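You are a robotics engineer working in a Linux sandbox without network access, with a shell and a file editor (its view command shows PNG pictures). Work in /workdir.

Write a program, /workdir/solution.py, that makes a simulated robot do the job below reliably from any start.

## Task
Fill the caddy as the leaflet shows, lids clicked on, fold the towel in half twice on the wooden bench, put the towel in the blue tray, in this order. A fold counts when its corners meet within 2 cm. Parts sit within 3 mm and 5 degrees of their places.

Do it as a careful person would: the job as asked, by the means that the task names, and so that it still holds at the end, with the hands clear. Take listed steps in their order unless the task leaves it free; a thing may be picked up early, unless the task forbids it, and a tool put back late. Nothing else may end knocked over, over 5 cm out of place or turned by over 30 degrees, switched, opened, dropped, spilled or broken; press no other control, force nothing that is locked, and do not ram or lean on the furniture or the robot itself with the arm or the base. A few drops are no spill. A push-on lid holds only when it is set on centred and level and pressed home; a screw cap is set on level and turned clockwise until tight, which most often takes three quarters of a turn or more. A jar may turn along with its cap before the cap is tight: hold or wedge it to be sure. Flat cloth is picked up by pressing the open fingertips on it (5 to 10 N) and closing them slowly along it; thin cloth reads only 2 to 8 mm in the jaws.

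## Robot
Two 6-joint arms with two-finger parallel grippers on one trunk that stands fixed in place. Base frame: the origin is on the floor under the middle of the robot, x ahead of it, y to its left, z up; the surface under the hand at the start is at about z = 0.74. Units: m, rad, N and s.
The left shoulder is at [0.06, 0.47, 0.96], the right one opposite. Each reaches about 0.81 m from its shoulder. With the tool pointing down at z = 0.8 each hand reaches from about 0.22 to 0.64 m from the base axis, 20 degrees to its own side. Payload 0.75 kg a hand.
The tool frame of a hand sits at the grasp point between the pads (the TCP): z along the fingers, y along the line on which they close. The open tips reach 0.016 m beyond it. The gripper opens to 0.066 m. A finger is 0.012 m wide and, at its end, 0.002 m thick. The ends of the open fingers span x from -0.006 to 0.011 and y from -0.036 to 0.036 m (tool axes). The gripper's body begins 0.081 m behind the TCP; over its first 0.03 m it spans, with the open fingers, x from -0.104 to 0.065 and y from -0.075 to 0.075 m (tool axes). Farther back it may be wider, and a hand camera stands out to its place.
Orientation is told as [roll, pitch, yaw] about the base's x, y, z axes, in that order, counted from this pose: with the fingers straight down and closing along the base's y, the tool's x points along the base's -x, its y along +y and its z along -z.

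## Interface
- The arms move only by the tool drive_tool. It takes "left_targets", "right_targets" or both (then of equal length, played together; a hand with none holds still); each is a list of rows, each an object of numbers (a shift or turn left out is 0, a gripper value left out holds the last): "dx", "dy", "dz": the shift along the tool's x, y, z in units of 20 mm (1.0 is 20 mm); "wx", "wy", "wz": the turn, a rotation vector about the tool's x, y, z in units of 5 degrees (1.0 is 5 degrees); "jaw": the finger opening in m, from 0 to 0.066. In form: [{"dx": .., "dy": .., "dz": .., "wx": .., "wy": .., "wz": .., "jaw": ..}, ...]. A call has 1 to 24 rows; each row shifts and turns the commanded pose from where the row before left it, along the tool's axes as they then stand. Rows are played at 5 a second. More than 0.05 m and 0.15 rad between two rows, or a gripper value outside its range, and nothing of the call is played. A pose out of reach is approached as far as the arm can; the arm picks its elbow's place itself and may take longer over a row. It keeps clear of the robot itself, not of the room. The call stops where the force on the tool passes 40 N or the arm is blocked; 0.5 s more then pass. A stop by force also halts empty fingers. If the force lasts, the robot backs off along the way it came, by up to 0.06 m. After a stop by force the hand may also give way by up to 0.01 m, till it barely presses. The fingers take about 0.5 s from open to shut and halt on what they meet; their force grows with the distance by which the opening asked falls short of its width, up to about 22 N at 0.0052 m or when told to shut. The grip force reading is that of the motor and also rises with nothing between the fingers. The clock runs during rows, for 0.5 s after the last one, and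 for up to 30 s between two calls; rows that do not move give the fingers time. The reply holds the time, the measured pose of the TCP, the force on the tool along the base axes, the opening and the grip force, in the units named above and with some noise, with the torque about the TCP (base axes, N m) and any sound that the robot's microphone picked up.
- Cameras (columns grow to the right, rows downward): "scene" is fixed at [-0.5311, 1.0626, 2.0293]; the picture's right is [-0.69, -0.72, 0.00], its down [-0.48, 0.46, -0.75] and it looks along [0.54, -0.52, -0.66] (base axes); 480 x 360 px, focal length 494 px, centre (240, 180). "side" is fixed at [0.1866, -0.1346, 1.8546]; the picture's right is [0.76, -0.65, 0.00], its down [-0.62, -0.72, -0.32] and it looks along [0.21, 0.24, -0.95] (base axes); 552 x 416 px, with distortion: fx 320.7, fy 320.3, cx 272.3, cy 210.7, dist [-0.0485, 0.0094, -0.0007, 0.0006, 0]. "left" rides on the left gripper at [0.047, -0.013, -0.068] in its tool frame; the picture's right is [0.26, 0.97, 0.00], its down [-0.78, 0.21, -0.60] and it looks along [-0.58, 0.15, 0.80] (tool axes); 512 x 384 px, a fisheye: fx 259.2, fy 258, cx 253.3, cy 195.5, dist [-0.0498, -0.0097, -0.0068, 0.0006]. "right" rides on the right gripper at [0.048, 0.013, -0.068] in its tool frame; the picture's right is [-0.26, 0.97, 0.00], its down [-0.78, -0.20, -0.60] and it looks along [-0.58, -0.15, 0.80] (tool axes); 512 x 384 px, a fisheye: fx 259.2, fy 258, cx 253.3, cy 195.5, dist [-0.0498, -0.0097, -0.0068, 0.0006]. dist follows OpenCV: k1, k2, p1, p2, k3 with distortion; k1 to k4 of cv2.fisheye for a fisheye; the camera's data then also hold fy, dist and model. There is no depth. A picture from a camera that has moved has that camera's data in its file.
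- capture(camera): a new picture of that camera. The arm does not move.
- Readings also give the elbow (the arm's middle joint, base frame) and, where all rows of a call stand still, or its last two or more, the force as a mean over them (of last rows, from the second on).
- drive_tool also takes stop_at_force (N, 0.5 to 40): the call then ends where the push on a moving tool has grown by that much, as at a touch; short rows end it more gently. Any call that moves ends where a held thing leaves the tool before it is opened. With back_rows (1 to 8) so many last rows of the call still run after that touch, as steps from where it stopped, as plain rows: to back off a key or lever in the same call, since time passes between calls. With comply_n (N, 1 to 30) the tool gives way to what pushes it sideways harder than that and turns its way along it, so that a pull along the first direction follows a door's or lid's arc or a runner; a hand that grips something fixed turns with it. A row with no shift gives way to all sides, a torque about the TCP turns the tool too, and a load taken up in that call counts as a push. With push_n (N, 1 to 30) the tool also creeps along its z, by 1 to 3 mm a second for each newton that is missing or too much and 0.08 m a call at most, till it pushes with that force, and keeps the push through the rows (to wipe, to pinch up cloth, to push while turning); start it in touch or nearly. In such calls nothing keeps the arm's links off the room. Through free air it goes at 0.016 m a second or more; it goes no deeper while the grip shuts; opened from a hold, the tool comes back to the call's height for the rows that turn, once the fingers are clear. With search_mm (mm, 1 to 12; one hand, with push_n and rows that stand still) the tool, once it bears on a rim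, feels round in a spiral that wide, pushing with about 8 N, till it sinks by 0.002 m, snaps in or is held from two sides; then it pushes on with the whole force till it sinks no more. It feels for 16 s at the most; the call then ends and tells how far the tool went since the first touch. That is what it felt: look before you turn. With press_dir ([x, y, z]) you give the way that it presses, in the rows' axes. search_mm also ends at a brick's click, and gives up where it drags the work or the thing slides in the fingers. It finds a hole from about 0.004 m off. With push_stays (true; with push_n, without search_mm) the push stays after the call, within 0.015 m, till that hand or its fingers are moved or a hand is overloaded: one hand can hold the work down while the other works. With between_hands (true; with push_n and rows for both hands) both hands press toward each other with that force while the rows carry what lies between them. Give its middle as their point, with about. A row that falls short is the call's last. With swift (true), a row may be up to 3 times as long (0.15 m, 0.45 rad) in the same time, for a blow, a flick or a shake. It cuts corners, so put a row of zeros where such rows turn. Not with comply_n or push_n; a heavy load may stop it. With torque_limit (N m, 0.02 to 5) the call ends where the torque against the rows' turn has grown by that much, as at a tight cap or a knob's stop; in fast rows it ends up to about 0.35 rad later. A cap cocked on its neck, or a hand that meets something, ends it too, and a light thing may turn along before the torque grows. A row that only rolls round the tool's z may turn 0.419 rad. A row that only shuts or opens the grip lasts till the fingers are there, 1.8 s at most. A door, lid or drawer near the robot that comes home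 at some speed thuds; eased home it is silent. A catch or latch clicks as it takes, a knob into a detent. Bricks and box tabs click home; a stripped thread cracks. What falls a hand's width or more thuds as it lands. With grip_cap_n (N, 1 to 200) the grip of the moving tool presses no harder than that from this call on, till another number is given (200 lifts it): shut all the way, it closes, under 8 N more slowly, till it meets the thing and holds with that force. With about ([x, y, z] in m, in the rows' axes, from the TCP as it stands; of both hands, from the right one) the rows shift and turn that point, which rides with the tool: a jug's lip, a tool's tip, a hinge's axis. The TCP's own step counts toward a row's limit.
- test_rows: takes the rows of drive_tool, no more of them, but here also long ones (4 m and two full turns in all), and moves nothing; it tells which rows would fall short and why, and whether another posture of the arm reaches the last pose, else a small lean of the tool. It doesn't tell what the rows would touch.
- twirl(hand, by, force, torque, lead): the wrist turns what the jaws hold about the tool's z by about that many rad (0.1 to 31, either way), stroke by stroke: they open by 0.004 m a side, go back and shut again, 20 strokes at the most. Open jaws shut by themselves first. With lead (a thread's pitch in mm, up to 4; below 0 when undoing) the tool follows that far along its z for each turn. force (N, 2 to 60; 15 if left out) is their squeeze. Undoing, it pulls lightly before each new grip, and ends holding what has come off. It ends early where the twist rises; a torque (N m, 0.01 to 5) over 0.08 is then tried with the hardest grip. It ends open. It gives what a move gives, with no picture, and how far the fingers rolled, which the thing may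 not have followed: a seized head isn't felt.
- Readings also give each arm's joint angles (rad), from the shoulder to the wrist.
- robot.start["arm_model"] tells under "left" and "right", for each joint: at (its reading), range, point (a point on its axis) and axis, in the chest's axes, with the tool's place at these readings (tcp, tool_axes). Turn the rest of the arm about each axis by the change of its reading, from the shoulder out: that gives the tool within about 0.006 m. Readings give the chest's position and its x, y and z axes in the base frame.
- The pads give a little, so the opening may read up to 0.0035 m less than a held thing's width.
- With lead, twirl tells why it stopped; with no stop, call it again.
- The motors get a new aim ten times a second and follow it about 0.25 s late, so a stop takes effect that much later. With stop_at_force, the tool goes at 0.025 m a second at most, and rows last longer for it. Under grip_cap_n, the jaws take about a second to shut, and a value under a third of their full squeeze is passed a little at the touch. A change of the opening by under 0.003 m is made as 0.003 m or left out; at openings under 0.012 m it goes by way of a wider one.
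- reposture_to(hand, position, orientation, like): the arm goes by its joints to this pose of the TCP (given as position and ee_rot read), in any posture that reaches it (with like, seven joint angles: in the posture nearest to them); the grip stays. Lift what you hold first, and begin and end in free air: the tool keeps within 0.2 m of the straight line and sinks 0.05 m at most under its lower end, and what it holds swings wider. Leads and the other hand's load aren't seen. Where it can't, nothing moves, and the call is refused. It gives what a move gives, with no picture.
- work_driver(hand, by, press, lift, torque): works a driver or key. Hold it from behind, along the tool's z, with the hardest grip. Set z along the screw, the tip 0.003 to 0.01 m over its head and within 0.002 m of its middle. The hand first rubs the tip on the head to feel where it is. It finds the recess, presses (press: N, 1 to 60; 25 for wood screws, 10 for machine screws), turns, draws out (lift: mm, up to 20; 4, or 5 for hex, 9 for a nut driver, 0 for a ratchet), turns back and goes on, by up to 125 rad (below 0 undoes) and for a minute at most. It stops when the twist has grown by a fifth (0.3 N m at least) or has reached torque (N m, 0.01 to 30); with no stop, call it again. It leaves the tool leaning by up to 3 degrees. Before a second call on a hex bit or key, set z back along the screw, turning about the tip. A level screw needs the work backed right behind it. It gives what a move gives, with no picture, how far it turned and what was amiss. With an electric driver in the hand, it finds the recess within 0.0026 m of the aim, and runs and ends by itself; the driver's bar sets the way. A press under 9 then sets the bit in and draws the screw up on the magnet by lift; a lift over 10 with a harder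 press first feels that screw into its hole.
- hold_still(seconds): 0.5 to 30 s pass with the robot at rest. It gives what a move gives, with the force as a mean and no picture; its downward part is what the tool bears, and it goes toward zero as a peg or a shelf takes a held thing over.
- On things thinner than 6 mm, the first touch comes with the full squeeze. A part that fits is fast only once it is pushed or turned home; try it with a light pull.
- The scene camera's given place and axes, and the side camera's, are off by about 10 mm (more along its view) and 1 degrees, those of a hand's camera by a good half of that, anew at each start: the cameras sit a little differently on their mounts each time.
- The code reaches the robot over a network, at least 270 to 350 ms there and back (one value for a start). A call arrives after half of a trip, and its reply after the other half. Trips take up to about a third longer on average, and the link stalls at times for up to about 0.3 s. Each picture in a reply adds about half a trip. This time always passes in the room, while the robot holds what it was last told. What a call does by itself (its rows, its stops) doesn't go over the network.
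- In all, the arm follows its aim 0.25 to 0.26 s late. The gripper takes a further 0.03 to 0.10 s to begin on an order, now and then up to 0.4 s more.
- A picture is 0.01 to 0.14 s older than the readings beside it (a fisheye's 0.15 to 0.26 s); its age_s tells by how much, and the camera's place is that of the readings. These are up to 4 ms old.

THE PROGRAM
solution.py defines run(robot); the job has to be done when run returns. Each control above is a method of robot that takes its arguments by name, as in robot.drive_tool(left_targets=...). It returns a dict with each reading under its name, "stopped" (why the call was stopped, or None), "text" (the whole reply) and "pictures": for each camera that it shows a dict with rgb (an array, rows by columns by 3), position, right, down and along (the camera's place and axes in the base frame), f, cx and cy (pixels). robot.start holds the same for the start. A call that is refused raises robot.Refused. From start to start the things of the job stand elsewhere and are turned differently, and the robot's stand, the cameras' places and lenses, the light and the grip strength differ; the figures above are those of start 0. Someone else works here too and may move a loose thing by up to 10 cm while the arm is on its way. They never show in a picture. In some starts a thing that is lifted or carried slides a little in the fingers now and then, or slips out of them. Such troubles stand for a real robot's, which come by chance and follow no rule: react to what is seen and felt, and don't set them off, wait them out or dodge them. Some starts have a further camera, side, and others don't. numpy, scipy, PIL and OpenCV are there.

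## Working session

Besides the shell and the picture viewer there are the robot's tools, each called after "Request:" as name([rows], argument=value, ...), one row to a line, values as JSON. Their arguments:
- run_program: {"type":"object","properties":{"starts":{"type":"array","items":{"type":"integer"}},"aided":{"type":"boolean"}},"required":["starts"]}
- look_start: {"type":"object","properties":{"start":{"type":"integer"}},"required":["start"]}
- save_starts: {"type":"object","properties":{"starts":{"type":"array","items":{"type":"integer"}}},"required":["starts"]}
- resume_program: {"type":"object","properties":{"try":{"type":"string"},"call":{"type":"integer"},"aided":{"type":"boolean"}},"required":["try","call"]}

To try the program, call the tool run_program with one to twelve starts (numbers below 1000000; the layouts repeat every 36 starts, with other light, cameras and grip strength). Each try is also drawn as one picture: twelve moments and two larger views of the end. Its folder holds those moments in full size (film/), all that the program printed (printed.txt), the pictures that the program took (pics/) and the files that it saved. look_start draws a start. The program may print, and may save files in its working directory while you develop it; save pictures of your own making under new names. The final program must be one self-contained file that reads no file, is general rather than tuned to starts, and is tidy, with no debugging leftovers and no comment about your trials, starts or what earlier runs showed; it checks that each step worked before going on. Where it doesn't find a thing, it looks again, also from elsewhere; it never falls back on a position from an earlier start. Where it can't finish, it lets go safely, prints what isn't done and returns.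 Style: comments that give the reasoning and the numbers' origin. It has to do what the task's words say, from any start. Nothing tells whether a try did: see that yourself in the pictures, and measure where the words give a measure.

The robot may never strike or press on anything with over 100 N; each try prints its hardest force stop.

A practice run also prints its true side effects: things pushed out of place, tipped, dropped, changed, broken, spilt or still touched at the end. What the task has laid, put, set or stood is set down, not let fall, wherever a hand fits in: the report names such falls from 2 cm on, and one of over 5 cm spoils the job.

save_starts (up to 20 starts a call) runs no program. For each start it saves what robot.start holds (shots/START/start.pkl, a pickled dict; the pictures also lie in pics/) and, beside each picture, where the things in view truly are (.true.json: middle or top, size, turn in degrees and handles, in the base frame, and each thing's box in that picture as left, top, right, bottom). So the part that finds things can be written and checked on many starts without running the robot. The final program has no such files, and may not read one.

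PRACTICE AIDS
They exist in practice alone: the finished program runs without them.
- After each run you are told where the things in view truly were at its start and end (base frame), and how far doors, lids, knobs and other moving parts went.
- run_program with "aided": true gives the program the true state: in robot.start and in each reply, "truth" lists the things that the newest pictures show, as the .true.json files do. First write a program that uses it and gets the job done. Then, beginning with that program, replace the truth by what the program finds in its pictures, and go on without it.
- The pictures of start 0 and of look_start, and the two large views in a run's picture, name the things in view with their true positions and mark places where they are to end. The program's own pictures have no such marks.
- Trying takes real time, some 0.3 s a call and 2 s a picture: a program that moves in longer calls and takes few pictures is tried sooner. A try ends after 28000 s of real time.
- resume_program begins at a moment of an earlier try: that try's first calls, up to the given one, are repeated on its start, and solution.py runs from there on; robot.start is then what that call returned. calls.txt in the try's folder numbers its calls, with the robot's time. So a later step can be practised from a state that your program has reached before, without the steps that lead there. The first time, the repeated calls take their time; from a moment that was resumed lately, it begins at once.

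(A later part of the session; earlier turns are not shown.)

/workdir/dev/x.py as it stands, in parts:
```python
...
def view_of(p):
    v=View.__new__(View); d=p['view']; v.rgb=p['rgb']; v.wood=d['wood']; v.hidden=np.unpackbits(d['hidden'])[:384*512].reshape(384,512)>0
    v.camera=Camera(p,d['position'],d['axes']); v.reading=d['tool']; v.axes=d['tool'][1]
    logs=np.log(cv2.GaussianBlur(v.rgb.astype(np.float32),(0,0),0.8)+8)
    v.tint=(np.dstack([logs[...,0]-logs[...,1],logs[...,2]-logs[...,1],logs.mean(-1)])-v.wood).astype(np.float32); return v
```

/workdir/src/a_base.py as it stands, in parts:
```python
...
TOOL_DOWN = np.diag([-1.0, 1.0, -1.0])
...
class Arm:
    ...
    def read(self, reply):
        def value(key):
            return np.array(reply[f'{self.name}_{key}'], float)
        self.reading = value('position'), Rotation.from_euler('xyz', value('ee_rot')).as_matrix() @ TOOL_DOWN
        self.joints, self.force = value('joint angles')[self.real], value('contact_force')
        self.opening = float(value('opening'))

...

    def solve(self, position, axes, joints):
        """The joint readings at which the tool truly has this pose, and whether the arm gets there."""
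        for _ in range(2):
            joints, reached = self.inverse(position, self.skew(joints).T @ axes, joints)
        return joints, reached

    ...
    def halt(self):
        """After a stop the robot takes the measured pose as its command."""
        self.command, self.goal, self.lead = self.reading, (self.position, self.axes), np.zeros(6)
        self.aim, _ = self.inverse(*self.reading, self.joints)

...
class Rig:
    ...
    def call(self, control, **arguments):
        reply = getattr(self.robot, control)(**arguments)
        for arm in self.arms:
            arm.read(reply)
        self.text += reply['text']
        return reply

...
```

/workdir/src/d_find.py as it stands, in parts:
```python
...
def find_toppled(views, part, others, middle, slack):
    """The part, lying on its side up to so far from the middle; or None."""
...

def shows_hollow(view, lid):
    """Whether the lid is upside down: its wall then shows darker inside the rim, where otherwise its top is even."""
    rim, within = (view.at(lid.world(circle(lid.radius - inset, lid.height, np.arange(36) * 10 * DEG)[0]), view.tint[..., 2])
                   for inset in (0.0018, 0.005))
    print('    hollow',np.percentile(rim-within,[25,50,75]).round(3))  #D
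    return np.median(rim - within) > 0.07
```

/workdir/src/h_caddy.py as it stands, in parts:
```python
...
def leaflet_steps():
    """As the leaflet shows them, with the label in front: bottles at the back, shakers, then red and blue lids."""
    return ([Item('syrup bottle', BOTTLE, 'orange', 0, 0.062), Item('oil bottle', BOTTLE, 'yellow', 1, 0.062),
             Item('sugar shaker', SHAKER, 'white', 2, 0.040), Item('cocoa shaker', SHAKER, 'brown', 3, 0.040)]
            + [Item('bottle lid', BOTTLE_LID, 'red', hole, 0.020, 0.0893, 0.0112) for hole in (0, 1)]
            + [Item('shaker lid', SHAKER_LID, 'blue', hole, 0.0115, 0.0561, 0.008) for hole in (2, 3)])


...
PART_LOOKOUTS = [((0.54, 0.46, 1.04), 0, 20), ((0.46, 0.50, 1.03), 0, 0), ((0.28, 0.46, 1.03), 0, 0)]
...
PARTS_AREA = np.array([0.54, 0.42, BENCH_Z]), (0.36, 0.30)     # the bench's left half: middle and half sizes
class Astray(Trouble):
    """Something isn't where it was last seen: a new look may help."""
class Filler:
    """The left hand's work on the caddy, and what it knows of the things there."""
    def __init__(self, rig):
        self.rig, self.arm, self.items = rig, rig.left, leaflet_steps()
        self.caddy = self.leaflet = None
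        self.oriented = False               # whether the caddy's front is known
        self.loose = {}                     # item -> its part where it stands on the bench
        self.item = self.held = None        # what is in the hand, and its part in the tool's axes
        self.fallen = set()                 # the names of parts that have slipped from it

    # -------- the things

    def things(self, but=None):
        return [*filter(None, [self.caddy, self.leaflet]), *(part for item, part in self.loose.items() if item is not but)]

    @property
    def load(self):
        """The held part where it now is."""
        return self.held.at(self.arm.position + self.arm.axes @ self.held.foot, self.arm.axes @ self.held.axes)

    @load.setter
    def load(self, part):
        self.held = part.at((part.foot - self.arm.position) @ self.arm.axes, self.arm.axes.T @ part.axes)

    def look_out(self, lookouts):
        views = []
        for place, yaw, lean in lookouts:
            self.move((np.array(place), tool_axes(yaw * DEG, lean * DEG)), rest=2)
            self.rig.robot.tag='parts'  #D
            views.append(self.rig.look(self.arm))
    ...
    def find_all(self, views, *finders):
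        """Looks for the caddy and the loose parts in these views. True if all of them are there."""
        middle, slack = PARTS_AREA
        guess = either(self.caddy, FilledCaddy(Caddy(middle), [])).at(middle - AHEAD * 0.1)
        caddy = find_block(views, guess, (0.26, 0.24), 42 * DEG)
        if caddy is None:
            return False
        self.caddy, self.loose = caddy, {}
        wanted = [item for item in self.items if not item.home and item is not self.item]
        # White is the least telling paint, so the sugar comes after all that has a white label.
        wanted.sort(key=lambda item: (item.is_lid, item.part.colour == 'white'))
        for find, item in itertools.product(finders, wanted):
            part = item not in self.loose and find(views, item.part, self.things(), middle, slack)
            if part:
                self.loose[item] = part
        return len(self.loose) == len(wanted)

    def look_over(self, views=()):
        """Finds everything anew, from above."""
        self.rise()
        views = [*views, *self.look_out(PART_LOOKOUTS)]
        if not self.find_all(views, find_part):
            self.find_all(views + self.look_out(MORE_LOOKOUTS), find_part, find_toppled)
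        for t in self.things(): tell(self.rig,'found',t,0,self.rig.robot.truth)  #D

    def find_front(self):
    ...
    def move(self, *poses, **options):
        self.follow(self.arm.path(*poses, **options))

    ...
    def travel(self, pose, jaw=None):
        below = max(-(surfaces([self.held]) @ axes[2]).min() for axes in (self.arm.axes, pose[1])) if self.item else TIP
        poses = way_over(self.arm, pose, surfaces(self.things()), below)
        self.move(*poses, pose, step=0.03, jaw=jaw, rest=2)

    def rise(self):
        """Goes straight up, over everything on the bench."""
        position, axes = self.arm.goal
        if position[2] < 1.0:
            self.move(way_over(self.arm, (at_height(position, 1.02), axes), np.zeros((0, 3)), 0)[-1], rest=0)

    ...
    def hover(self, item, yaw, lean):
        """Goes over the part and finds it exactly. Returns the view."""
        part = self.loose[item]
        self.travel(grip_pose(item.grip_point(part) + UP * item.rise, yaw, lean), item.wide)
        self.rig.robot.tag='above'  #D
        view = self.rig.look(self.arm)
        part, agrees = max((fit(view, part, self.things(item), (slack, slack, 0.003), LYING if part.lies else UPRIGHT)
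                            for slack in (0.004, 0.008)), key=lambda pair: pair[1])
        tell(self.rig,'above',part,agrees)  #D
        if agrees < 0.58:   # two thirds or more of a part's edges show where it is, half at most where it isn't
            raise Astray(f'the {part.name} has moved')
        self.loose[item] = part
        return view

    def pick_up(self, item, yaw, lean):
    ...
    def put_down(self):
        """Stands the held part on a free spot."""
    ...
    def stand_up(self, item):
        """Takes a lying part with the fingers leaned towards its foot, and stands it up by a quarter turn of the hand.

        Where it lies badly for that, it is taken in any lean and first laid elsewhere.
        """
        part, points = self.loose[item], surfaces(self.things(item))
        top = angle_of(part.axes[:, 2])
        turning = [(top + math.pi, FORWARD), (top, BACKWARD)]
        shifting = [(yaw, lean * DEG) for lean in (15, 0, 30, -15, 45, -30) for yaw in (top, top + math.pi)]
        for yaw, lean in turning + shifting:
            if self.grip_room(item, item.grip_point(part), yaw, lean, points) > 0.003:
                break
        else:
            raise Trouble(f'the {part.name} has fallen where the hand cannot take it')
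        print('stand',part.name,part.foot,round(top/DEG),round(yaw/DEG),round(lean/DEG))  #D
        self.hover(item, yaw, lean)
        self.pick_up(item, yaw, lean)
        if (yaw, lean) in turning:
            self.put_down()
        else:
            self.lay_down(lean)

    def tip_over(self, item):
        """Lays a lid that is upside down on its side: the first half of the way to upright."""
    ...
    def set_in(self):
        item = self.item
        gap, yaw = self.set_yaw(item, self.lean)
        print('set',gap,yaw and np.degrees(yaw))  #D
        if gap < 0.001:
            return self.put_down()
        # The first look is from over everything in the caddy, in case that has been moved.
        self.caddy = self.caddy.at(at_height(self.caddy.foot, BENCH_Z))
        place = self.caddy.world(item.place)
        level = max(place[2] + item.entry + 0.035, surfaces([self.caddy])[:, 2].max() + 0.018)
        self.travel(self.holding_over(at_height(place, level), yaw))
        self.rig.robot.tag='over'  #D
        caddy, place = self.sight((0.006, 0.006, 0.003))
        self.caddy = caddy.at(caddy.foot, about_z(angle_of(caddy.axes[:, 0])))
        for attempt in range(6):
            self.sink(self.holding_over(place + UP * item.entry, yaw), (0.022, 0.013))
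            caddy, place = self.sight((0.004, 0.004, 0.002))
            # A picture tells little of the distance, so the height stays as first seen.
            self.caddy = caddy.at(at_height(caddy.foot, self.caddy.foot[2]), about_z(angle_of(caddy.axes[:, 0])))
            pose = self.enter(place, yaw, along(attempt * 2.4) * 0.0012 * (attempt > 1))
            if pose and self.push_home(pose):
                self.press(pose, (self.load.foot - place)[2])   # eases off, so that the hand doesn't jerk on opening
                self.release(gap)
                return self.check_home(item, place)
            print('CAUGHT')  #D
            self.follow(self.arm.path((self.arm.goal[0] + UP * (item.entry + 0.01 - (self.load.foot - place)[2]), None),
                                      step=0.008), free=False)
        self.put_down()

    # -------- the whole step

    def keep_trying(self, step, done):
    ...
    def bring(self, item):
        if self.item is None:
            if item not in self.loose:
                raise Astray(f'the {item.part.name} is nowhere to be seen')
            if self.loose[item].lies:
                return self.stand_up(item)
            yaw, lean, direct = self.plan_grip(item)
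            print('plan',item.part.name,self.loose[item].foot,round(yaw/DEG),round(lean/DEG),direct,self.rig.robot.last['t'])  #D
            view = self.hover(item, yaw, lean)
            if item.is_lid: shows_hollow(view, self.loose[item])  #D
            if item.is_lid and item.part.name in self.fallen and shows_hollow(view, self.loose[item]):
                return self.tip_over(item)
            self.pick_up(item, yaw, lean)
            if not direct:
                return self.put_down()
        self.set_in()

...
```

```bash
cd /workdir; grep -n "bend_elbows" src/*.py; grep "found" runs/099_start2149/out.txt | tail -10 | cut -c1-120; tail -2 runs/099_start2149/out.txt | cut -c1-200; grep "found" runs/099_start2154/out.txt | tail -10 | cut -c1-120;  grep toppled runs/099_start2154/out.txt | cut -c1-150; cat > dev/ft.py <<'E'
exec(open('/workdir/dev/x.py').read())
import time,io,contextlib
class R:
    def __init__(s,start): s.start=start; s.log=[]; s.truth=None
for n in map(int,sys.argv[1:]):
    L=pickle.load(open(f'/workdir/runs/099_start{n}/log.pkl','rb'))
    P=[p for p in L['pics'] if p['tag']=='parts' and p['cam']=='left']
    views=[view_of(p) for p in P[:3]]
    f=Filler.__new__(Filler); f.items=leaflet_steps(); f.caddy=f.leaflet=f.item=None; f.loose={}
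    print(n,f.find_all(views,find_part))
    for item in f.items[:5]+f.items[6:7]:
        t=time.time(); b=io.StringIO()
        with contextlib.redirect_stdout(b): r=find_toppled(views,item.part,f.things(item),*PARTS_AREA)
        sh=[np.mean([float(x) for x in l.split('[')[-1].strip(']\n ').split()]) for l in b.getvalue().splitlines()]
        print('  ',item.part.name,r is not None,round(max(sh,default=0),2),round(time.time()-t,1))
E
(timeout 60 python dev/ft.py 2148 2149 2150 > /tmp/a.txt 2>&1 & timeout 60 python dev/ft.py 2152 2153 2154 > /tmp/b.txt 2>&1; wait); cat /tmp/a.txt /tmp/b.txt; grep -h toppled runs/099_start21{48,52,53}/out.txt | cut -c1-130
```

```text
src/a_base.py:502:    def bend_elbows(self):
src/b_calib.py:105:            rig.bend_elbows()
[137] found caddy q=0.00 tilt=[0. 0.] err [ 2.  -3.6  0. ] true [0.358, 0.368, 0.755] tilt 0
[137] found leaflet q=0.00 tilt=[0. 0.] 
[137] found syrup bottle q=0.00 tilt=[0. 0.] err [ 4.3 -0.8 -0. ] true [0.743, 0.449, 0.799] tilt 0
[137] found oil bottle q=0.00 tilt=[0. 0.] err [ 4.3 -1.3 -0. ] true [0.589, 0.397, 0.799] tilt 0
[137] found cocoa shaker q=0.00 tilt=[0. 0.] err [ 0.8 -4.9  0. ] true [0.34, 0.549, 0.772] tilt 0
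[137] found bottle lid q=0.00 tilt=[0. 0.] err [ 4.3 -3.8 -0.1] true [0.564, 0.576, 0.757] tilt 0
[137] found bottle lid q=0.00 tilt=[0. 0.] err [ 1.9 -2.  -0.1] true [0.473, 0.363, 0.757] tilt 0
[137] found shaker lid q=0.00 tilt=[0. 0.] err [ 5.  -0.1  0.2] true [0.667, 0.552, 0.747] tilt 0
[137] found shaker lid q=0.00 tilt=[0. 0.] err [ 3.8 -3.7  0.2] true [0.493, 0.545, 0.747] tilt 0
[137] found sugar shaker q=0.00 tilt=[-57.3  -0. ] err [4.4 0.2 2.2] true [0.611, 0.464, 0.76] tilt 90
[137] found sugar shaker q=0.00 tilt=[-57.3  -0. ] err [4.4 0.2 2.2] true [0.611, 0.464, 0.76] tilt 90
RESULT STOP the sugar shaker has fallen where the hand cannot take it [([0.611, 0.464, 0.76], 90)] 358.2 129
[44] found caddy q=0.00 tilt=[0. 0.] err [ 2.1 -1.6  0. ] true [0.368, 0.389, 0.755] tilt 0
[44] found leaflet q=0.00 tilt=[0. 0.] err [ 7.4  2.  -0.5] true [0.776, -0.01, 0.873] tilt 0
[44] found syrup bottle q=0.00 tilt=[0. 0.] err [ 3.4 -0.2 -0. ] true [0.573, 0.321, 0.799] tilt 0
[44] found oil bottle q=0.00 tilt=[0. 0.] err [ 2.9 -0.9 -0. ] true [0.389, 0.575, 0.799] tilt 0
[44] found cocoa shaker q=0.00 tilt=[0. 0.] err [1.9 1.  0. ] true [0.744, 0.36, 0.772] tilt 0
[44] found sugar shaker q=0.00 tilt=[0. 0.] err [ 1.2 -0.8  0. ] true [0.624, 0.617, 0.772] tilt 0
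[44] found bottle lid q=0.00 tilt=[0. 0.] err [ 5.  -2.4 -0.1] true [0.524, 0.43, 0.757] tilt 0
[44] found shaker lid q=0.00 tilt=[0. 0.] err [6.9 2.4 0.2] true [0.705, 0.45, 0.747] tilt 0
[44] found shaker lid q=0.00 tilt=[0. 0.] err [ 4.2 -1.2  0.2] true [0.682, 0.288, 0.747] tilt 0
[44] found bottle lid q=0.00 tilt=[57.2 -2.3] err [ 4.9  0.7 -6.1] true [0.664, 0.354, 0.756] tilt 90
    toppled? bottle lid [0.66 0.36 0.74] 0 [1.5 0.1 1.  0.2 1.4 1.4 1.5] [0.91 0.73]
    toppled? bottle lid [0.66 0.36 0.74] 0 [1.5 0.1 1.  0.2 1.4 1.4 1.5] [0.89 0.7 ]
    toppled? bottle lid [0.645 0.36  0.74 ] 324 [ 1.   0.1  1.  -0.2  0.4  0.3  1.1] [0.67 0.45]
    toppled? bottle lid [0.645 0.36  0.74 ] 324 [ 1.   0.1  1.  -0.2  0.4  0.3  1.1] [0.61 0.47]
    toppled? bottle lid [0.515 0.44  0.74 ] 144 [0.  0.3 0.5 0.5 0.5 0.3 1.3] [0.64 0.58]
    toppled? bottle lid [0.515 0.44  0.74 ] 144 [0.  0.3 0.5 0.5 0.5 0.3 1.3] [0.72 0.54]
    toppled? bottle lid [0.51  0.425 0.74 ] 216 [-0.1  0.3  1.1  0.8  0.3  0.2  0.2] [0.47 0.65]
    toppled? bottle lid [0.51  0.425 0.74 ] 216 [-0.1  0.3  1.1  0.8  0.3  0.2  0.2] [0.35 0.62]
    toppled? syrup bottle [0.41  0.565 0.74 ] 192 [0.  0.8 1.4 0.6 0.8 0.  1.2] [0.89 0.89]
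    toppled? syrup bottle [0.41  0.565 0.74 ] 192 [0.  0.8 1.4 0.6 0.8 0.  1.2] [0.41 0.49]
    toppled? syrup bottle [0.405 0.58  0.74 ] 204 [0.  0.6 1.3 0.4 0.2 0.  1.3] [0.89 0.89]
    toppled? syrup bottle [0.405 0.58  0.74 ] 204 [0.  0.6 1.3 0.4 0.2 0.  1.3] [0.49 0.43]
    toppled? syrup bottle [0.41  0.545 0.74 ] 180 [0.  0.3 0.5 0.6 0.6 0.  0.5] [0.86 0.71]
    toppled? syrup bottle [0.41  0.545 0.74 ] 180 [0.  0.3 0.5 0.6 0.6 0.  0.5] [0.6  0.52]
    toppled? syrup bottle [0.395 0.565 0.74 ] 192 [ 0.   0.2  0.5 -0.1  0.   0.   0.6] [0.89 0.88]
    toppled? syrup bottle [0.395 0.565 0.74 ] 192 [ 0.   0.2  0.5 -0.1  0.   0.   0.6] [0.48 0.44]
    toppled? oil bottle [0.565 0.385 0.74 ] 168 [0.3 1.3 1.1 1.4 1.1 1.2 0.8] [0.86 0.85]
    toppled? oil bottle [0.565 0.385 0.74 ] 168 [0.3 1.3 1.1 1.4 1.1 1.2 0.8] [0.42 0.49]
    toppled? oil bottle [0.57 0.4  0.74] 180 [0.1 1.1 0.8 1.  0.9 1.  0.8] [0.85 0.88]
    toppled? oil bottle [0.57 0.4  0.74] 180 [0.1 1.1 0.8 1.  0.9 1.  0.8] [0.49 0.34]
    toppled? oil bottle [0.555 0.415 0.74 ] 36 [0.5 0.6 0.5 0.8 0.7 0.5 0.5] [0.48 0.45]
    toppled? oil bottle [0.555 0.415 0.74 ] 36 [0.5 0.6 0.5 0.8 0.7 0.5 0.5] [0.28 0.35]
    toppled? oil bottle [0.56 0.37 0.74] 156 [-0.1  0.6  0.6  1.   0.5  0.6  0.2] [0.85 0.77]
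    toppled? oil bottle [0.56 0.37 0.74] 156 [-0.1  0.6  0.6  1.   0.5  0.6  0.2] [0.41 0.39]
    toppled? cocoa shaker [0.49  0.295 0.74 ] 156 [0.  0.9 0.  1.1 0.  0.7 0. ] [0.9  0.86]
    toppled? cocoa shaker [0.49  0.295 0.74 ] 156 [0.  0.9 0.  1.1 0.  0.7 0. ] [0.73 0.65]
    toppled? cocoa shaker [0.495 0.31  0.74 ] 180 [0.  0.7 0.  0.3 0.  1.1 0. ] [0.77 0.86]
    toppled? cocoa shaker [0.495 0.31  0.74 ] 180 [0.  0.7 0.  0.3 0.  1.1 0. ] [0.35 0.46]
    toppled? cocoa shaker [0.465 0.325 0.74 ] 276 [0.  0.4 0.  0.5 0.  0.5 0. ] [0.47 0.33]
    toppled? cocoa shaker [0.465 0.325 0.74 ] 276 [0.  0.4 0.  0.5 0.  0.5 0. ] [0.45 0.33]
```

```bash
cd /workdir; python - <<'E'
import re
def sub(f,a,b):
    s=open(f).read(); assert s.count(a)==1,(f,a,s.count(a)); open(f,'w').write(s.replace(a,b))
h='src/h_caddy.py'
sub(h,"""        self.fallen = set()                 # the names of parts that have slipped from it
""","""        self.fallen = set()                 # the names of parts that have slipped from it
        self.may_lie = None                 # such an item, if it seemed to stand from afar but doesn't from near by
""")
sub(h,"""            part = item not in self.loose and find(views, item.part, self.things(), middle, slack)
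            if part:
                self.loose[item] = part
""","""            if item not in self.loose and (item, find) != (self.may_lie, find_part):
                part = find(views, item.part, self.things(), middle, slack)
                if part:
                    self.loose[item] = part
""")
sub(h,"""        self.rise()
        views = [*views, *self.look_out(PART_LOOKOUTS)]
""","""        self.rise()
        if self.arm.wrist_flipped:
            self.rig.mend_posture(self.arm)
        views = [*views, *self.look_out(PART_LOOKOUTS)]
""")
sub(h,"""find_part, find_toppled)
""","""find_part, find_toppled)
        self.may_lie = None
""")
sub(h,"""        self.move(*poses, pose, step=0.03, jaw=jaw, rest=2)
""","""        self.move(*poses, pose, step=0.03, jaw=jaw, rest=2)
        if self.arm.wrist_flipped:
            raise Astray('the left wrist has flipped over')
""")
sub(h,'''finds it exactly. Returns the view."""''','''finds it exactly."""''')
sub(h,"""            raise Astray(f'the {part.name} has moved')
        self.loose[item] = part
        return view
""","""            self.may_lie = item if part.name in self.fallen and not part.lies else None
            raise Astray(f'the {part.name} has moved')
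        self.loose[item] = part
""")
sub(h,"""            view = self.hover(item, yaw, lean)
            if item.is_lid: shows_hollow(view, self.loose[item])  #D
            if item.is_lid and item.part.name in self.fallen and shows_hollow(view, self.loose[item]):
                return self.tip_over(item)
""","""            self.hover(item, yaw, lean)
""")
sub(h,"""                                      step=0.008), free=False)
        self.put_down()
""","""                                      step=0.008), free=False)
        self.put_down()
        if item.is_lid and item.part.name in self.fallen:   # a lid that has had a fall and won't go on is upside down
            self.tip_over(item)
""")
s=open('src/d_find.py').read(); i=s.index('\n\ndef shows_hollow'); open('src/d_find.py','w').write(s[:i].rstrip('\n')+'\n')
a='src/a_base.py'
sub(a,'''    def bend_elbows(self):
        """A nearly straight arm can lock straight under drive_tool, so it goes by its joints to a place in free air."""
        for arm in self.arms * 3:   # while it isn't locked, reposture_to also goes straight and can lock it
            if arm.joints[2] < 0.4:     # rad; the arm is longest at 0.2
                place = [0.30, 0.22 * arm.side, 1.06]
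                self.call('reposture_to', hand=arm.name, position=place, orientation=[0.0, 0.0, 0.0],
                          like=[0.8, 0.0, 0.0, 1.6, 0.0, 1.6, 0.8])
                arm.halt()
                arm.command = np.array(place), TOOL_DOWN
''','''    def mend_posture(self, arm):
        """Takes the arm by its joints to a place in free air, with its elbow bent and its wrist the right way round."""
        place = [0.30, 0.22 * arm.side, 1.06]
        self.call('reposture_to', hand=arm.name, position=place, orientation=[0.0, 0.0, 0.0],
                  like=[0.8, 0.0, 0.0, 1.6, 0.0, 1.6, 0.8])
        arm.halt()
        arm.command = np.array(place), TOOL_DOWN

    def bend_elbows(self):
        """A nearly straight arm can lock straight under drive_tool."""
        for arm in self.arms * 3:   # while it isn't locked, reposture_to also goes straight and can lock it
            if arm.joints[2] < 0.4:     # rad; the arm is longest at 0.2
                self.mend_posture(arm)
''')
sub(a,'''    def solve(self, position, axes, joints):
''','''    @property
    def wrist_flipped(self):
        """A wrist that passes through straight may come out with the forearm rolled by half a turn, to its end."""
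        return abs(self.joints[3]) > 2.0

    def solve(self, position, axes, joints):
''')
E
cat src/b_calib.py | sed -n 85,111p; cat src/g_towel.py; cat dev/var.py; python dev/build.py; python -m pyflakes solution.py 2>&1 | head; grep -n "#D\|tag=\|tell(\|show(" solution.py | head; grep -n "print(" solution.py
```

```text
        arm.wood = np.median([view.wood for view in views if view.arm is arm], 0)
        arm.goal = arm.position, arm.axes
    for view, axes in zip(views, tool_turns(wrists, strays)):
        view.place(axes)
    calibrate.debug = x[size:].reshape(-1, 6), residuals(x)[len(x):], index, outward, twists  #D
    return middle


# Where the left hand looks from (the right one mirrors it): place, yaw and lean. Between them they show
# the whole working area and two edges of the bench, with each wrist joint turned differently.
LOOKOUTS = [((0.30, 0.22, 1.06), -10, -10), ((0.32, 0.38, 1.02), -40, 0), ((0.47, 0.28, 1.03), -100, 0)]


def survey(rig, shift=(0, 0, 0)):
    """Looks over the bench with both hands and calibrates them on the way. Returns the views."""
    views = []
    for place, yaw, lean in LOOKOUTS:
        poses = {arm: (np.add(place, shift) * [1, arm.side, 1], tool_axes(yaw * DEG * arm.side, lean * DEG))
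                 for arm in rig.arms}
        for _ in range(2):
            rig.bend_elbows()
            if rig.play({arm: arm.path(pose, jaw=OPEN, rest=2) for arm, pose in poses.items()}):
                break
        rig.robot.tag='cal'  #D
        views += [rig.look(arm) for arm in rig.arms]
    rig.bench = calibrate(views)
    return views


# ---------------------------------------------------------------- folding the towel

TRIES = 3
PACKET = np.array([0.16, 0.225])    # the towel folded twice; the second fold's loop takes up some length
INSET = {'left': 0.031, 'right': 0.025}     # from a hand to the towel's end; the left one keeps off the caddy
# Ways to take the folded towel: the jaws' width, and how far outside its loop the lower tip starts and how far inside
# it ends. The first shifts the layers least; the later ones reach farther over the loop, which a flat one needs.
SCOOPS = [(0.036, 0.018, 0.031), (0.036, 0.013, 0.028), (0.040, 0.009, 0.025), (0.048, 0.009, 0.028)]
OFF_MIDDLE = 0.036      # it is taken so much nearer its crease, where the loop is taller and its layers lie closer
SWERVE = 20 * DEG       # drawn by that point, it swings round by about so much, until its middle trails the hand
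TO_CORNER = np.array([0.136, 0.031])    # from the tips to the corner that trails from them (the pleat takes 24 mm)
# The right fingertips' way for the second fold, counted from its end: towards the hem, along the crease and up
# (mm), then the hand's turn, its lean to the hem and its slope (degrees). It stays within half the crease's length
# of the crease's middle, so the lying half is never tugged. It swings out over the hem, so the corners trail and
# aren't tucked under, and it rises by no more than 45 degrees, as the two layers part once they hang free.
# The hand turns and slopes as the crease does, or the cloth would have to wrinkle to make up the difference.
SWING = [(62, -338, 132, -65, 0, 12), (114, -285, 139, -35, 0, 22), (140, -230, 137, -10, 0, 28),
         (151, -178, 124, 10, 5, 30), (145, -121, 105, 30, 10, 30), (128, -77, 84, 45, 15, 28), (97, -43, 65, 59, 20, 24)]
# Two stops on its last stretch: the pose, where the trailing corner lies then in a fold that comes out true
# (mm from the lying corner, as measured), and what share of a miss along each side the hand makes up for.
SWING_STOPS = [((60, -18, 45, 73, 22, 18), (53, -57), (0.0, 0.35)), ((28, -4, 32, 82, 25, 12), (28, -24), (0.9, 0.9))]


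def touches_leaflet(views, towel):
    """Whether white paper shows right behind the towel's far edge, where otherwise there is bare wood."""
    strip = Patch(towel.middle + towel.ways[0] * (TOWEL[0] / 2 + 0.008), towel.bearing, (0.008, TOWEL[1] - 0.02))
    votes = np.clip(sum(view.at(strip.grid(0.002), cloth_evidence(view)) for view in views), -1, 1).mean(0)
    return (votes > 0).sum() * 0.002 > 0.02


def find_towel_and_tray(rig):
    """The spread towel lies in the middle of the bench and the tray on its right, give or take 0.15 m.

    Returns both, and whether the leaflet may be standing on the towel.
    """
    for shift in ((0, 0, 0), (0.03, 0.06, 0.05), (0, -0.05, 0.08)):
        views = survey(rig, shift)
        towel = find_patch(views, cloth_evidence, Patch(rig.bench + [-0.08, 0, 0.002], 0, TOWEL), 0.14, 15 * DEG)
        tray = find_patch(views[1::2], tray_evidence,
                          Patch(at_height(rig.bench - [0.14, 0.365, 0], TRAY_RIM), 0, TRAY), 0.16, 30 * DEG)
        if towel and tray:
            return towel, tray, touches_leaflet(views, towel)
    raise Trouble(f"the {'tray' if towel else 'towel'} is nowhere to be seen")


def find_from_above(rig, what, evidence, guess, slack):
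    """Finds a patch with the right hand's camera, from ever higher up. Returns it and the view."""
    right = rig.right
    for height, wider in ((0.93, 0.0), (1.0, 0.06), (1.07, 0.12)):
        # From beside its near half, the camera sees it between and behind the fingers.
        rig.move(right, holding(right, at_height(guess.middle - AHEAD * 0.05, height), TOOL_DOWN), jaw=OPEN, rest=2)
        rig.robot.tag=what  #D
        view = rig.look(right)
        patch = find_patch([view], evidence, guess, slack + wider, (12 + 150 * wider) * DEG)
        if patch:
            return patch, view
    raise Trouble(f'the {what} is nowhere to be seen')


def crease_axes(arm, bearing):
    """The fingers close along the towel's short side; the left hand leans away from the caddy beside it."""
    return tool_axes(bearing - 90 * DEG, 15 * DEG if arm.side > 0 else 0.0, bearing + 90 * DEG)


def pinch_midline(rig, towel):
    """Takes the towel halfway along both short sides. Returns the two points, or None."""
    ahead, across = towel.ways
    points = {arm: towel.middle + across * arm.side * (TOWEL[1] / 2 - INSET[arm.name]) for arm in rig.arms}
    axes = {arm: crease_axes(arm, towel.bearing) for arm in rig.arms}
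    width = 0.044   # the cloth rises into a pleat of 40 mm; the rest lets the tips be a few millimetres off
    # From high up a hand sees both long edges; from low down it sees to the millimetre where it is on the checks.
    # The hands turn by way of straight ahead, as the other way round ends at the wrist's stop.
    rig.play({arm: arm.path(*(holding(arm, at_height(points[arm], 0.97), facing)
                              for facing in (TOOL_DOWN, tool_axes(towel.bearing - 90 * DEG))), rest=2)
              for arm in rig.arms})
    rig.robot.tag='high'  #D
    high = {arm: rig.look(arm) for arm in rig.arms}
    there = find_patch(list(high.values()), cloth_evidence, towel, 0.06, 3 * DEG)
    if there is None or np.linalg.norm(there.middle - towel.middle) > 0.025:     # it has been moved
        return None
    middles = {arm: halfway(high[arm], points[arm], ahead, TOWEL[0]) for arm in rig.arms}
    if all(middle is None for middle in middles.values()):
        return None
    # 1.5 mm short of the midline, as the tips creep outward by that much when they press.
    points = {arm: either(middles[arm], points[arm]) - ahead * 0.0015 for arm in rig.arms}
    rig.play({arm: arm.path(holding(arm, at_height(points[arm], 0.815), axes[arm]), jaw=width, rest=2)
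              for arm in rig.arms})
    rig.robot.tag='low'  #D
    for arm in rig.arms:
        low, outward, inset = rig.look(arm), across * arm.side, INSET[arm.name]
        point = either(same_spot(high[arm], points[arm], low), points[arm])
        points[arm] = point + outward * (either(cloth_end(low, point, outward, inset, 0.02), inset) - inset)
    taken = pinch(rig, rig.arms, lambda arm, height, _: tips_at(at_height(points[arm], BENCH_Z + height), axes[arm]),
                  width, 9.0)
    return points if taken else None


def crease_place(towel, tray, caddy):
    """The middle of the first fold: level with the tray, no nearer than the hands can lean, and with
    room for a finger between the towel's ends and the tray and the caddy, as far as these leave any."""
    right = tray.grid(0.01)[..., 1].max() + 0.03 + TOWEL[1] / 2
    left = surfaces([caddy])[:, 1].min() - 0.02 - TOWEL[1] / 2
    y = np.clip(towel.middle[1], right, left) if right < left else max(0.4 * left + 0.6 * right, right - 0.012)
    return np.array([np.clip(tray.middle[0] - 0.068, 0.31, 0.38), y, BENCH_Z])


def first_fold(rig, caddy):
    """Lifts the towel by its midline, so that the halves hang together, and lays it down with the crease nearest.

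    Both hands keep their hold. Returns where their tips are and the tray.
    """
    for _ in range(TRIES):
        towel, tray, pinned = find_towel_and_tray(rig)
        log_towel(rig,'start')  #D
        points = pinch_midline(rig, towel)
        if points:
            break
        rig.play({arm: arm.path(holding(arm, at_height(arm.goal[0], 0.97), TOOL_DOWN)) for arm in rig.arms})
    else:
        raise Trouble('the towel cannot be picked up')
    half = np.linalg.norm(points[rig.left] - points[rig.right]) / 2 - 0.002     # a little slack
    ends = {arm: crease_place(towel, tray, caddy) + LEFT * arm.side * half for arm in rig.arms}

    def pose(arm, back, height, lean=0.0):
        # The left hand, which lets go first, leans so that its pleat falls away from the cloth.
        lean *= DEG if arm is rig.left else 0
        return holding(arm, ends[arm] + [back, 0, height], turn(-LEFT * lean) @ crease_axes(arm, 0.0))

    print('pinned',pinned)  #D
    if pinned:      # Lifted at once, it would take the leaflet along. Drawn flat, it comes free within 0.08 m.
        points = {arm: at_height(point - AHEAD * 0.09, BENCH_Z + 0.016) for arm, point in points.items()}
        carry_cloth(rig, {arm: arm.path(holding(arm, points[arm], crease_axes(arm, towel.bearing)), step=0.005, rest=2)
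                          for arm in rig.arms})
    # It hangs 0.14 m from the tips.
    carry_cloth(rig, {arm: arm.path(holding(arm, at_height(points[arm], 0.905), crease_axes(arm, towel.bearing)),
                                    step=0.015, rest=0) for arm in rig.arms})
    carry_cloth(rig, {arm: arm.path(pose(arm, 0.20, 0.17), step=0.015, rest=6) for arm in rig.arms})
    # The hem first meets the bench at a shallow angle, so that both layers trail the same way;
    # then the hands sink no faster than they draw, which keeps the cloth from piling up.
    paths = {}
    for arm in rig.arms:
        stops = [arm.goal, pose(arm, 0.11, 0.115), pose(arm, 0.05, 0.045, 10), pose(arm, 0, 0.012, 25)]
        rows = [row for a, b, count in zip(stops, stops[1:], (8, 11, 5)) for row in between(a, b, count, 0.0)]
        paths[arm] = rows + rows[-1:] * 5
    carry_cloth(rig, paths)
    log_towel(rig,'fold 1')  #D
    return ends, tray


def draw_aside(rig, ends, tray):
    """Draws the folded towel along until the right hand can reach its left end, where the left hand then lets go.

    The right end rises clear of the tray. Returns where the left hand held it.
    """
    left, right = rig.arms
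    span = np.linalg.norm(ends[left] - ends[right])
    # The second fold comes half a span from the left hand, and wants room for a tilted hand beside the tray.
    y = min(ends[left][1], tray.grid(0.01)[..., 1].max() + 0.08 + span / 2, 0.085)
    count = max(8, int((ends[left][1] - y) / 0.012))
    paths = {left: [], right: []}
    for share in np.arange(1, count + 1) / count:
        point, height = ends[left] + LEFT * (y - ends[left][1]) * share, 0.012 + 0.098 * min(1, 2 * share)
        apart = math.sqrt(span ** 2 - height ** 2) - 0.11 * height      # the crease sags, so it spans less
        paths[left].append((*holding(left, point + UP * 0.012, left.goal[1]), 0.0))
        paths[right].append((*holding(right, point + [0, -apart, height], crease_axes(right, 0.0)), 0.0))
    carry_cloth(rig, paths)
    release_cloth(rig, [left])
    return point


def watch_corner(rig, held):
    """Puts the left hand where it sees the hem and leaves room for the right one.

    Returns the lying half's outer corner and the bearing of its short side.
    """
    left = rig.left
    rig.move(left, holding(left, held + [0.03, 0.07, 0.16], tool_axes(-45 * DEG)), jaw=OPEN, rest=0)
    # From over the corner, with the fingers shut, neither they nor the right hand hide the hem.
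    for offset, slack in (((0.14, 0.12, 0.18), 0.05), ((0.11, 0.14, 0.24), 0.12)):
        rig.move(left, holding(left, held + offset, tool_axes(-25 * DEG, 20 * DEG, -90 * DEG)), jaw=0.0, rest=2)
        rig.robot.tag='static'  #D
        view = rig.look(left)
        corner = cloth_corner(view, held + [TO_CORNER[0], 0.02, 0], 0.0, slack)
        if corner is not None:
            near, far = (cloth_end(view, corner - LEFT * back, AHEAD, 0.0, 0.045) for back in (0.02, 0.13))
            bearing = 0.0 if near is None or far is None else math.atan2(far - near, 0.11)
            return either(cloth_corner(view, corner, bearing, 0.01), corner), bearing
    raise Trouble("the towel's corner is nowhere to be seen")


def second_fold(rig, held):
    """The right hand, which still has the crease, brings its end over onto the other, watched by the left one.

    Returns the folded towel and whether its corners were seen to meet.
    """
    left, right = rig.arms
    corner, bearing = watch_corner(rig, held)
    C=log_towel(rig,'drawn'); print('seen static',((corner-C[2:].mean(0))[:2]*1000).round(),'bearing %.1f'%(bearing/DEG))  #D
    ways = about_z(bearing).T[:2]
    lying = Patch(corner - PACKET / 2 @ ways, bearing, PACKET)
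    corner = corner + ways[1] * 0.003       # on its way to the tray the top half falls back by about 10 mm

    def pose(ahead, across, height, yaw, lean, slope):
        tips = at_height(corner + (np.array([ahead, across]) / 1000 - TO_CORNER + shift) @ ways, BENCH_Z + height / 1000)
        yaw = bearing + yaw * DEG
        return holding(right, tips, turn(np.cross(along(yaw), UP) * slope * DEG) @ tool_axes(yaw, lean * DEG, yaw - 90 * DEG))

    def swing(*stops, step=0.012):
        for stop in stops:      # with a halt at each, in which the cloth comes to rest
            carry_cloth(rig, {right: right.path(pose(*stop), step=step, rest=2)})

    stops = SWING
    for attempt in range(TRIES):
        shift, miss = np.zeros(2), None
        for stop, expected, share in SWING_STOPS:
            swing(*stops, stop)
            stops, expected = [], np.array(expected) / 1000
            C=log_towel(rig,'p4' if share[0]==0 else 'p5')  #D
            # The top half turns by twice the angle by which the fold is still askew.
            seen = cloth_corner(rig.look(left), corner + expected @ ways, bearing - stop[0] / 200, 0.06, lying)
            if seen is not None:    # it doesn't show once it is over the lying half; then the stop before counts
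                miss = ways @ (seen - corner) - expected
                # Drawn towards the robot, the corner also swings to the left, by 0.6 of that.
                made_up = miss * share
                shift += np.clip([-made_up[0], -made_up[1] - 0.6 * made_up[0]], (-0.015, -0.008), (0.015, 0.025))
            print('seen',seen is not None and (((seen-C[:2].mean(0))[:2]*1000).round(),(miss*1000).round()),(shift*1000).round())  #D
        # Cloth cannot be pushed back, and a wrinkle in the hem drops out only when it is lifted again.
        true = miss is not None and abs(miss[0]) < 0.028 and -0.035 < miss[1] + 0.6 * miss[0] < 0.018
        if true or attempt == TRIES - 1:
            break
        stops = SWING[:1:-1] + SWING[1:]
    # The tips stay high until they are there, or they would drag the lying half along.
    for height in (28, 15):
        swing((0, 0, height, 90, 25, 5), step=0.008)
        log_towel(rig,'p6' if height==28 else 'p7'); show(rig,right)  #D
    release_cloth(rig, [right], way=unit(UP + 0.15 * ways[0]))     # cloth that hangs on a finger isn't drawn back then
    rig.robot.tag='laid'  #D
    outer = cloth_corner(rig.look(left), corner, bearing, 0.04)
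    print('seen outer',outer is not None and ((outer-corner)[:2]*1000).round(),true)  #D
    rig.move(left, (np.array([0.36, 0.30, 1.0]), TOOL_DOWN), jaw=OPEN)
    return lying, true and outer is not None and np.linalg.norm(outer - corner) < 0.02


def scoop_loop(rig, packet, point, tray, width, gap, depth):
    """Takes the folded towel by the loop of its second fold, which holds all four layers together.

    The hand is tilted, so that the lower tip gets under the loop. The upper one lands near the loop's edge and rolls
    it inward: the bottom layer is then the taut one, and the others ride on it instead of being drawn off it.
    Returns the point held and the tilt, or None.
    """
    right = rig.right
    ahead, across = packet.ways
    # At the rim's height the lower finger stands out by 14 mm, and 1 mm more for each degree of tilt.
    room = (point - tray.middle) @ tray.ways[1] - TRAY[1] / 2 - gap - 0.008
    tilt = np.clip((room - 0.014) / 0.001, 0, 30) * DEG
    axes = right.leaned(point + across * depth + UP * TIP, tool_axes(packet.bearing, tilt, packet.bearing + 90 * DEG), ahead)

    def pose(_, height, jaw):   # the lower tip slides along the bench while the upper one comes down
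        lower = point + across * (depth - (gap + depth) * jaw / width) + UP * height
        return tips_at(lower + axes[:, 1] * jaw / 2, axes)

    # Opened wider, the fingers don't hide the loop's edge, which bulges 8 mm over the bench.
    rig.move(right, pose(right, 0.06, width), pose(right, 0.036, width), step=0.02, jaw=width + 0.014, rest=2)
    rig.robot.tag='hover'  #D
    end = cloth_end(rig.look(right), point + UP * 0.008, -across, 0.0, 0.03, shaded=True)
    print('scoop room %.3f %.0f'%(room,tilt/DEG),end)  #D
    if end is None:
        return None
    point = point - across * end
    return (point, tilt) if pinch(rig, [right], pose, width, 2.0) else None


def put_in_tray(rig, packet, tray):
    """Draws the towel over the tray's rim by its last fold. Hanging free, its layers would fan out."""
    right = rig.right
    for scoop in SCOOPS:
        tray, _ = find_from_above(rig, 'tray', tray_evidence, tray, 0.11)
        packet, view = find_from_above(rig, 'folded towel', cloth_evidence, packet, 0.05)
        if scoop==SCOOPS[0]: log_towel(rig,'fold 2')  #D
        across = packet.ways[1]
        loop, open_end = (packet.middle + way * either(cloth_end(view, at_height(packet.middle, BENCH_Z + height), way,
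                                                                 PACKET[1] / 2), PACKET[1] / 2)
                          for way, height in ((-across, 0.018), (across, 0.003)))
        taken = scoop_loop(rig, packet, at_height(loop - packet.ways[0] * OFF_MIDDLE, BENCH_Z), tray, *scoop)
        if taken:
            break
    else:
        raise Trouble('the folded towel cannot be picked up')
    (loop, tilt), held = taken, right.goal[0] + right.goal[1][:, 2] * TIP
    print('four jaw',right.opening)  #D
    # The hand turns along with the towel, or it would hold the top layer back while the others swing round.
    line = tray.middle - tray.ways[0] * 0.004

    def tips(point, z, bearing=tray.bearing + SWERVE, tilt=tilt):
        return holding(right, at_height(point, z), tool_axes(bearing, tilt, bearing + 90 * DEG))

    # The open end has to drop in clear of the left wall, which is 0.103 m from the middle. The hand holds the towel
    # 0.019 m inside its loop, and the last corner lags by up to 0.045 m, as the towel is drawn out and askew.
    end = 0.103 - 0.045 + 0.019 - (open_end - loop) @ across
    log_towel(rig,'held'); print('end',end)  #D
    carry_cloth(rig, {right: right.path(tips(held - across * 0.015, 0.79, packet.bearing),
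                                        tips(held - across * 0.06, 0.84, packet.bearing + SWERVE * 0.3),
                                        tips(line + tray.ways[1] * 0.02, 0.84),
                                        tips(line + tray.ways[1] * end, TRAY_RIM + 0.02), step=0.012)})
    log_towel(rig,'across')  #D
    # The towel is a little longer than the tray is wide, so the loop is brought back, well over the right wall's
    # rim, and set down inside it.
    rig.move(right, tips(line - tray.ways[1] * 0.085, TRAY_RIM + 0.028, tilt=10 * DEG),
             tips(line - tray.ways[1] * 0.078, TRAY_FLOOR + 0.022, tilt=5 * DEG), step=0.008)
    release_cloth(rig, [right], 0.02)
    tray, view = find_from_above(rig, 'tray', tray_or_cloth_evidence, tray, 0.02)
    log_towel(rig,'in tray')  #D
    if not lies_in(view, tray):
        raise Trouble("the towel doesn't lie wholly in the tray")
SWERVE,CREASE_BACK=[(14*DEG,0.078),(24*DEG,0.078),(14*DEG,0.048),(24*DEG,0.048)][startno()%4]
print('VAR',round(SWERVE/DEG),CREASE_BACK)
2145 lines; longest 127
python3.13: No module named pyflakes
2126:        print(f'The hands could not be cleared: {trouble}.')
2141:        print('Done: the caddy is filled and the folded towel lies in the tray.' if corners_meet else
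2144:        print(f"Stopped, as {trouble}. Not done: {', '.join(undone)}.")
```

```bash
cd /workdir; : > dev/var.py; cat > dev/undef.py <<'E'
import ast,builtins,sys,symtable
s=open('/workdir/solution.py').read(); ns={}; exec(s,ns)
def walk(t):
    for y in t.get_symbols():
        if y.is_global() and y.is_referenced() and y.get_name() not in ns and not hasattr(builtins,y.get_name()): print('undefined',t.get_name(),y.get_name())
        if t.get_type()=='function' and y.is_local() and y.is_assigned() and not y.is_referenced() and y.get_name()!='_' and not any(y.get_name() in [z.get_name() for z in c.get_symbols()] for c in t.get_children()): print('unused',t.get_name(),y.get_name())
    for c in t.get_children(): walk(c)
walk(symtable.symtable(s,'s','exec'))
import re
for n in ast.walk(ast.parse(s)):
    if isinstance(n,(ast.FunctionDef,ast.ClassDef)) and len(re.findall(r'\b'+n.name+r'\b',s))<2 and n.name!='run': print('never used',n.name)
for k in ns:
    if k.isupper() and len(re.findall(r'\b'+k+r'\b',s))<2: print('const unused',k)
E
python dev/undef.py; cp solution.py dev/build_v10.py; rm -rf dev/src_v10; cp -r src dev/src_v10
```

```text
undefined top lean
unused between twist
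unused finger_sections z
unused finger_sections y0
unused finger_sections y1
unused play first
unused play path
unused genexpr k
unused survey place
unused survey yaw
unused survey lean
unused marks x
unused places_round ys
unused find_part low
unused cloth_evidence red
unused pinch row
unused pinch_midline ahead
unused first_fold half
unused see_load arm
```

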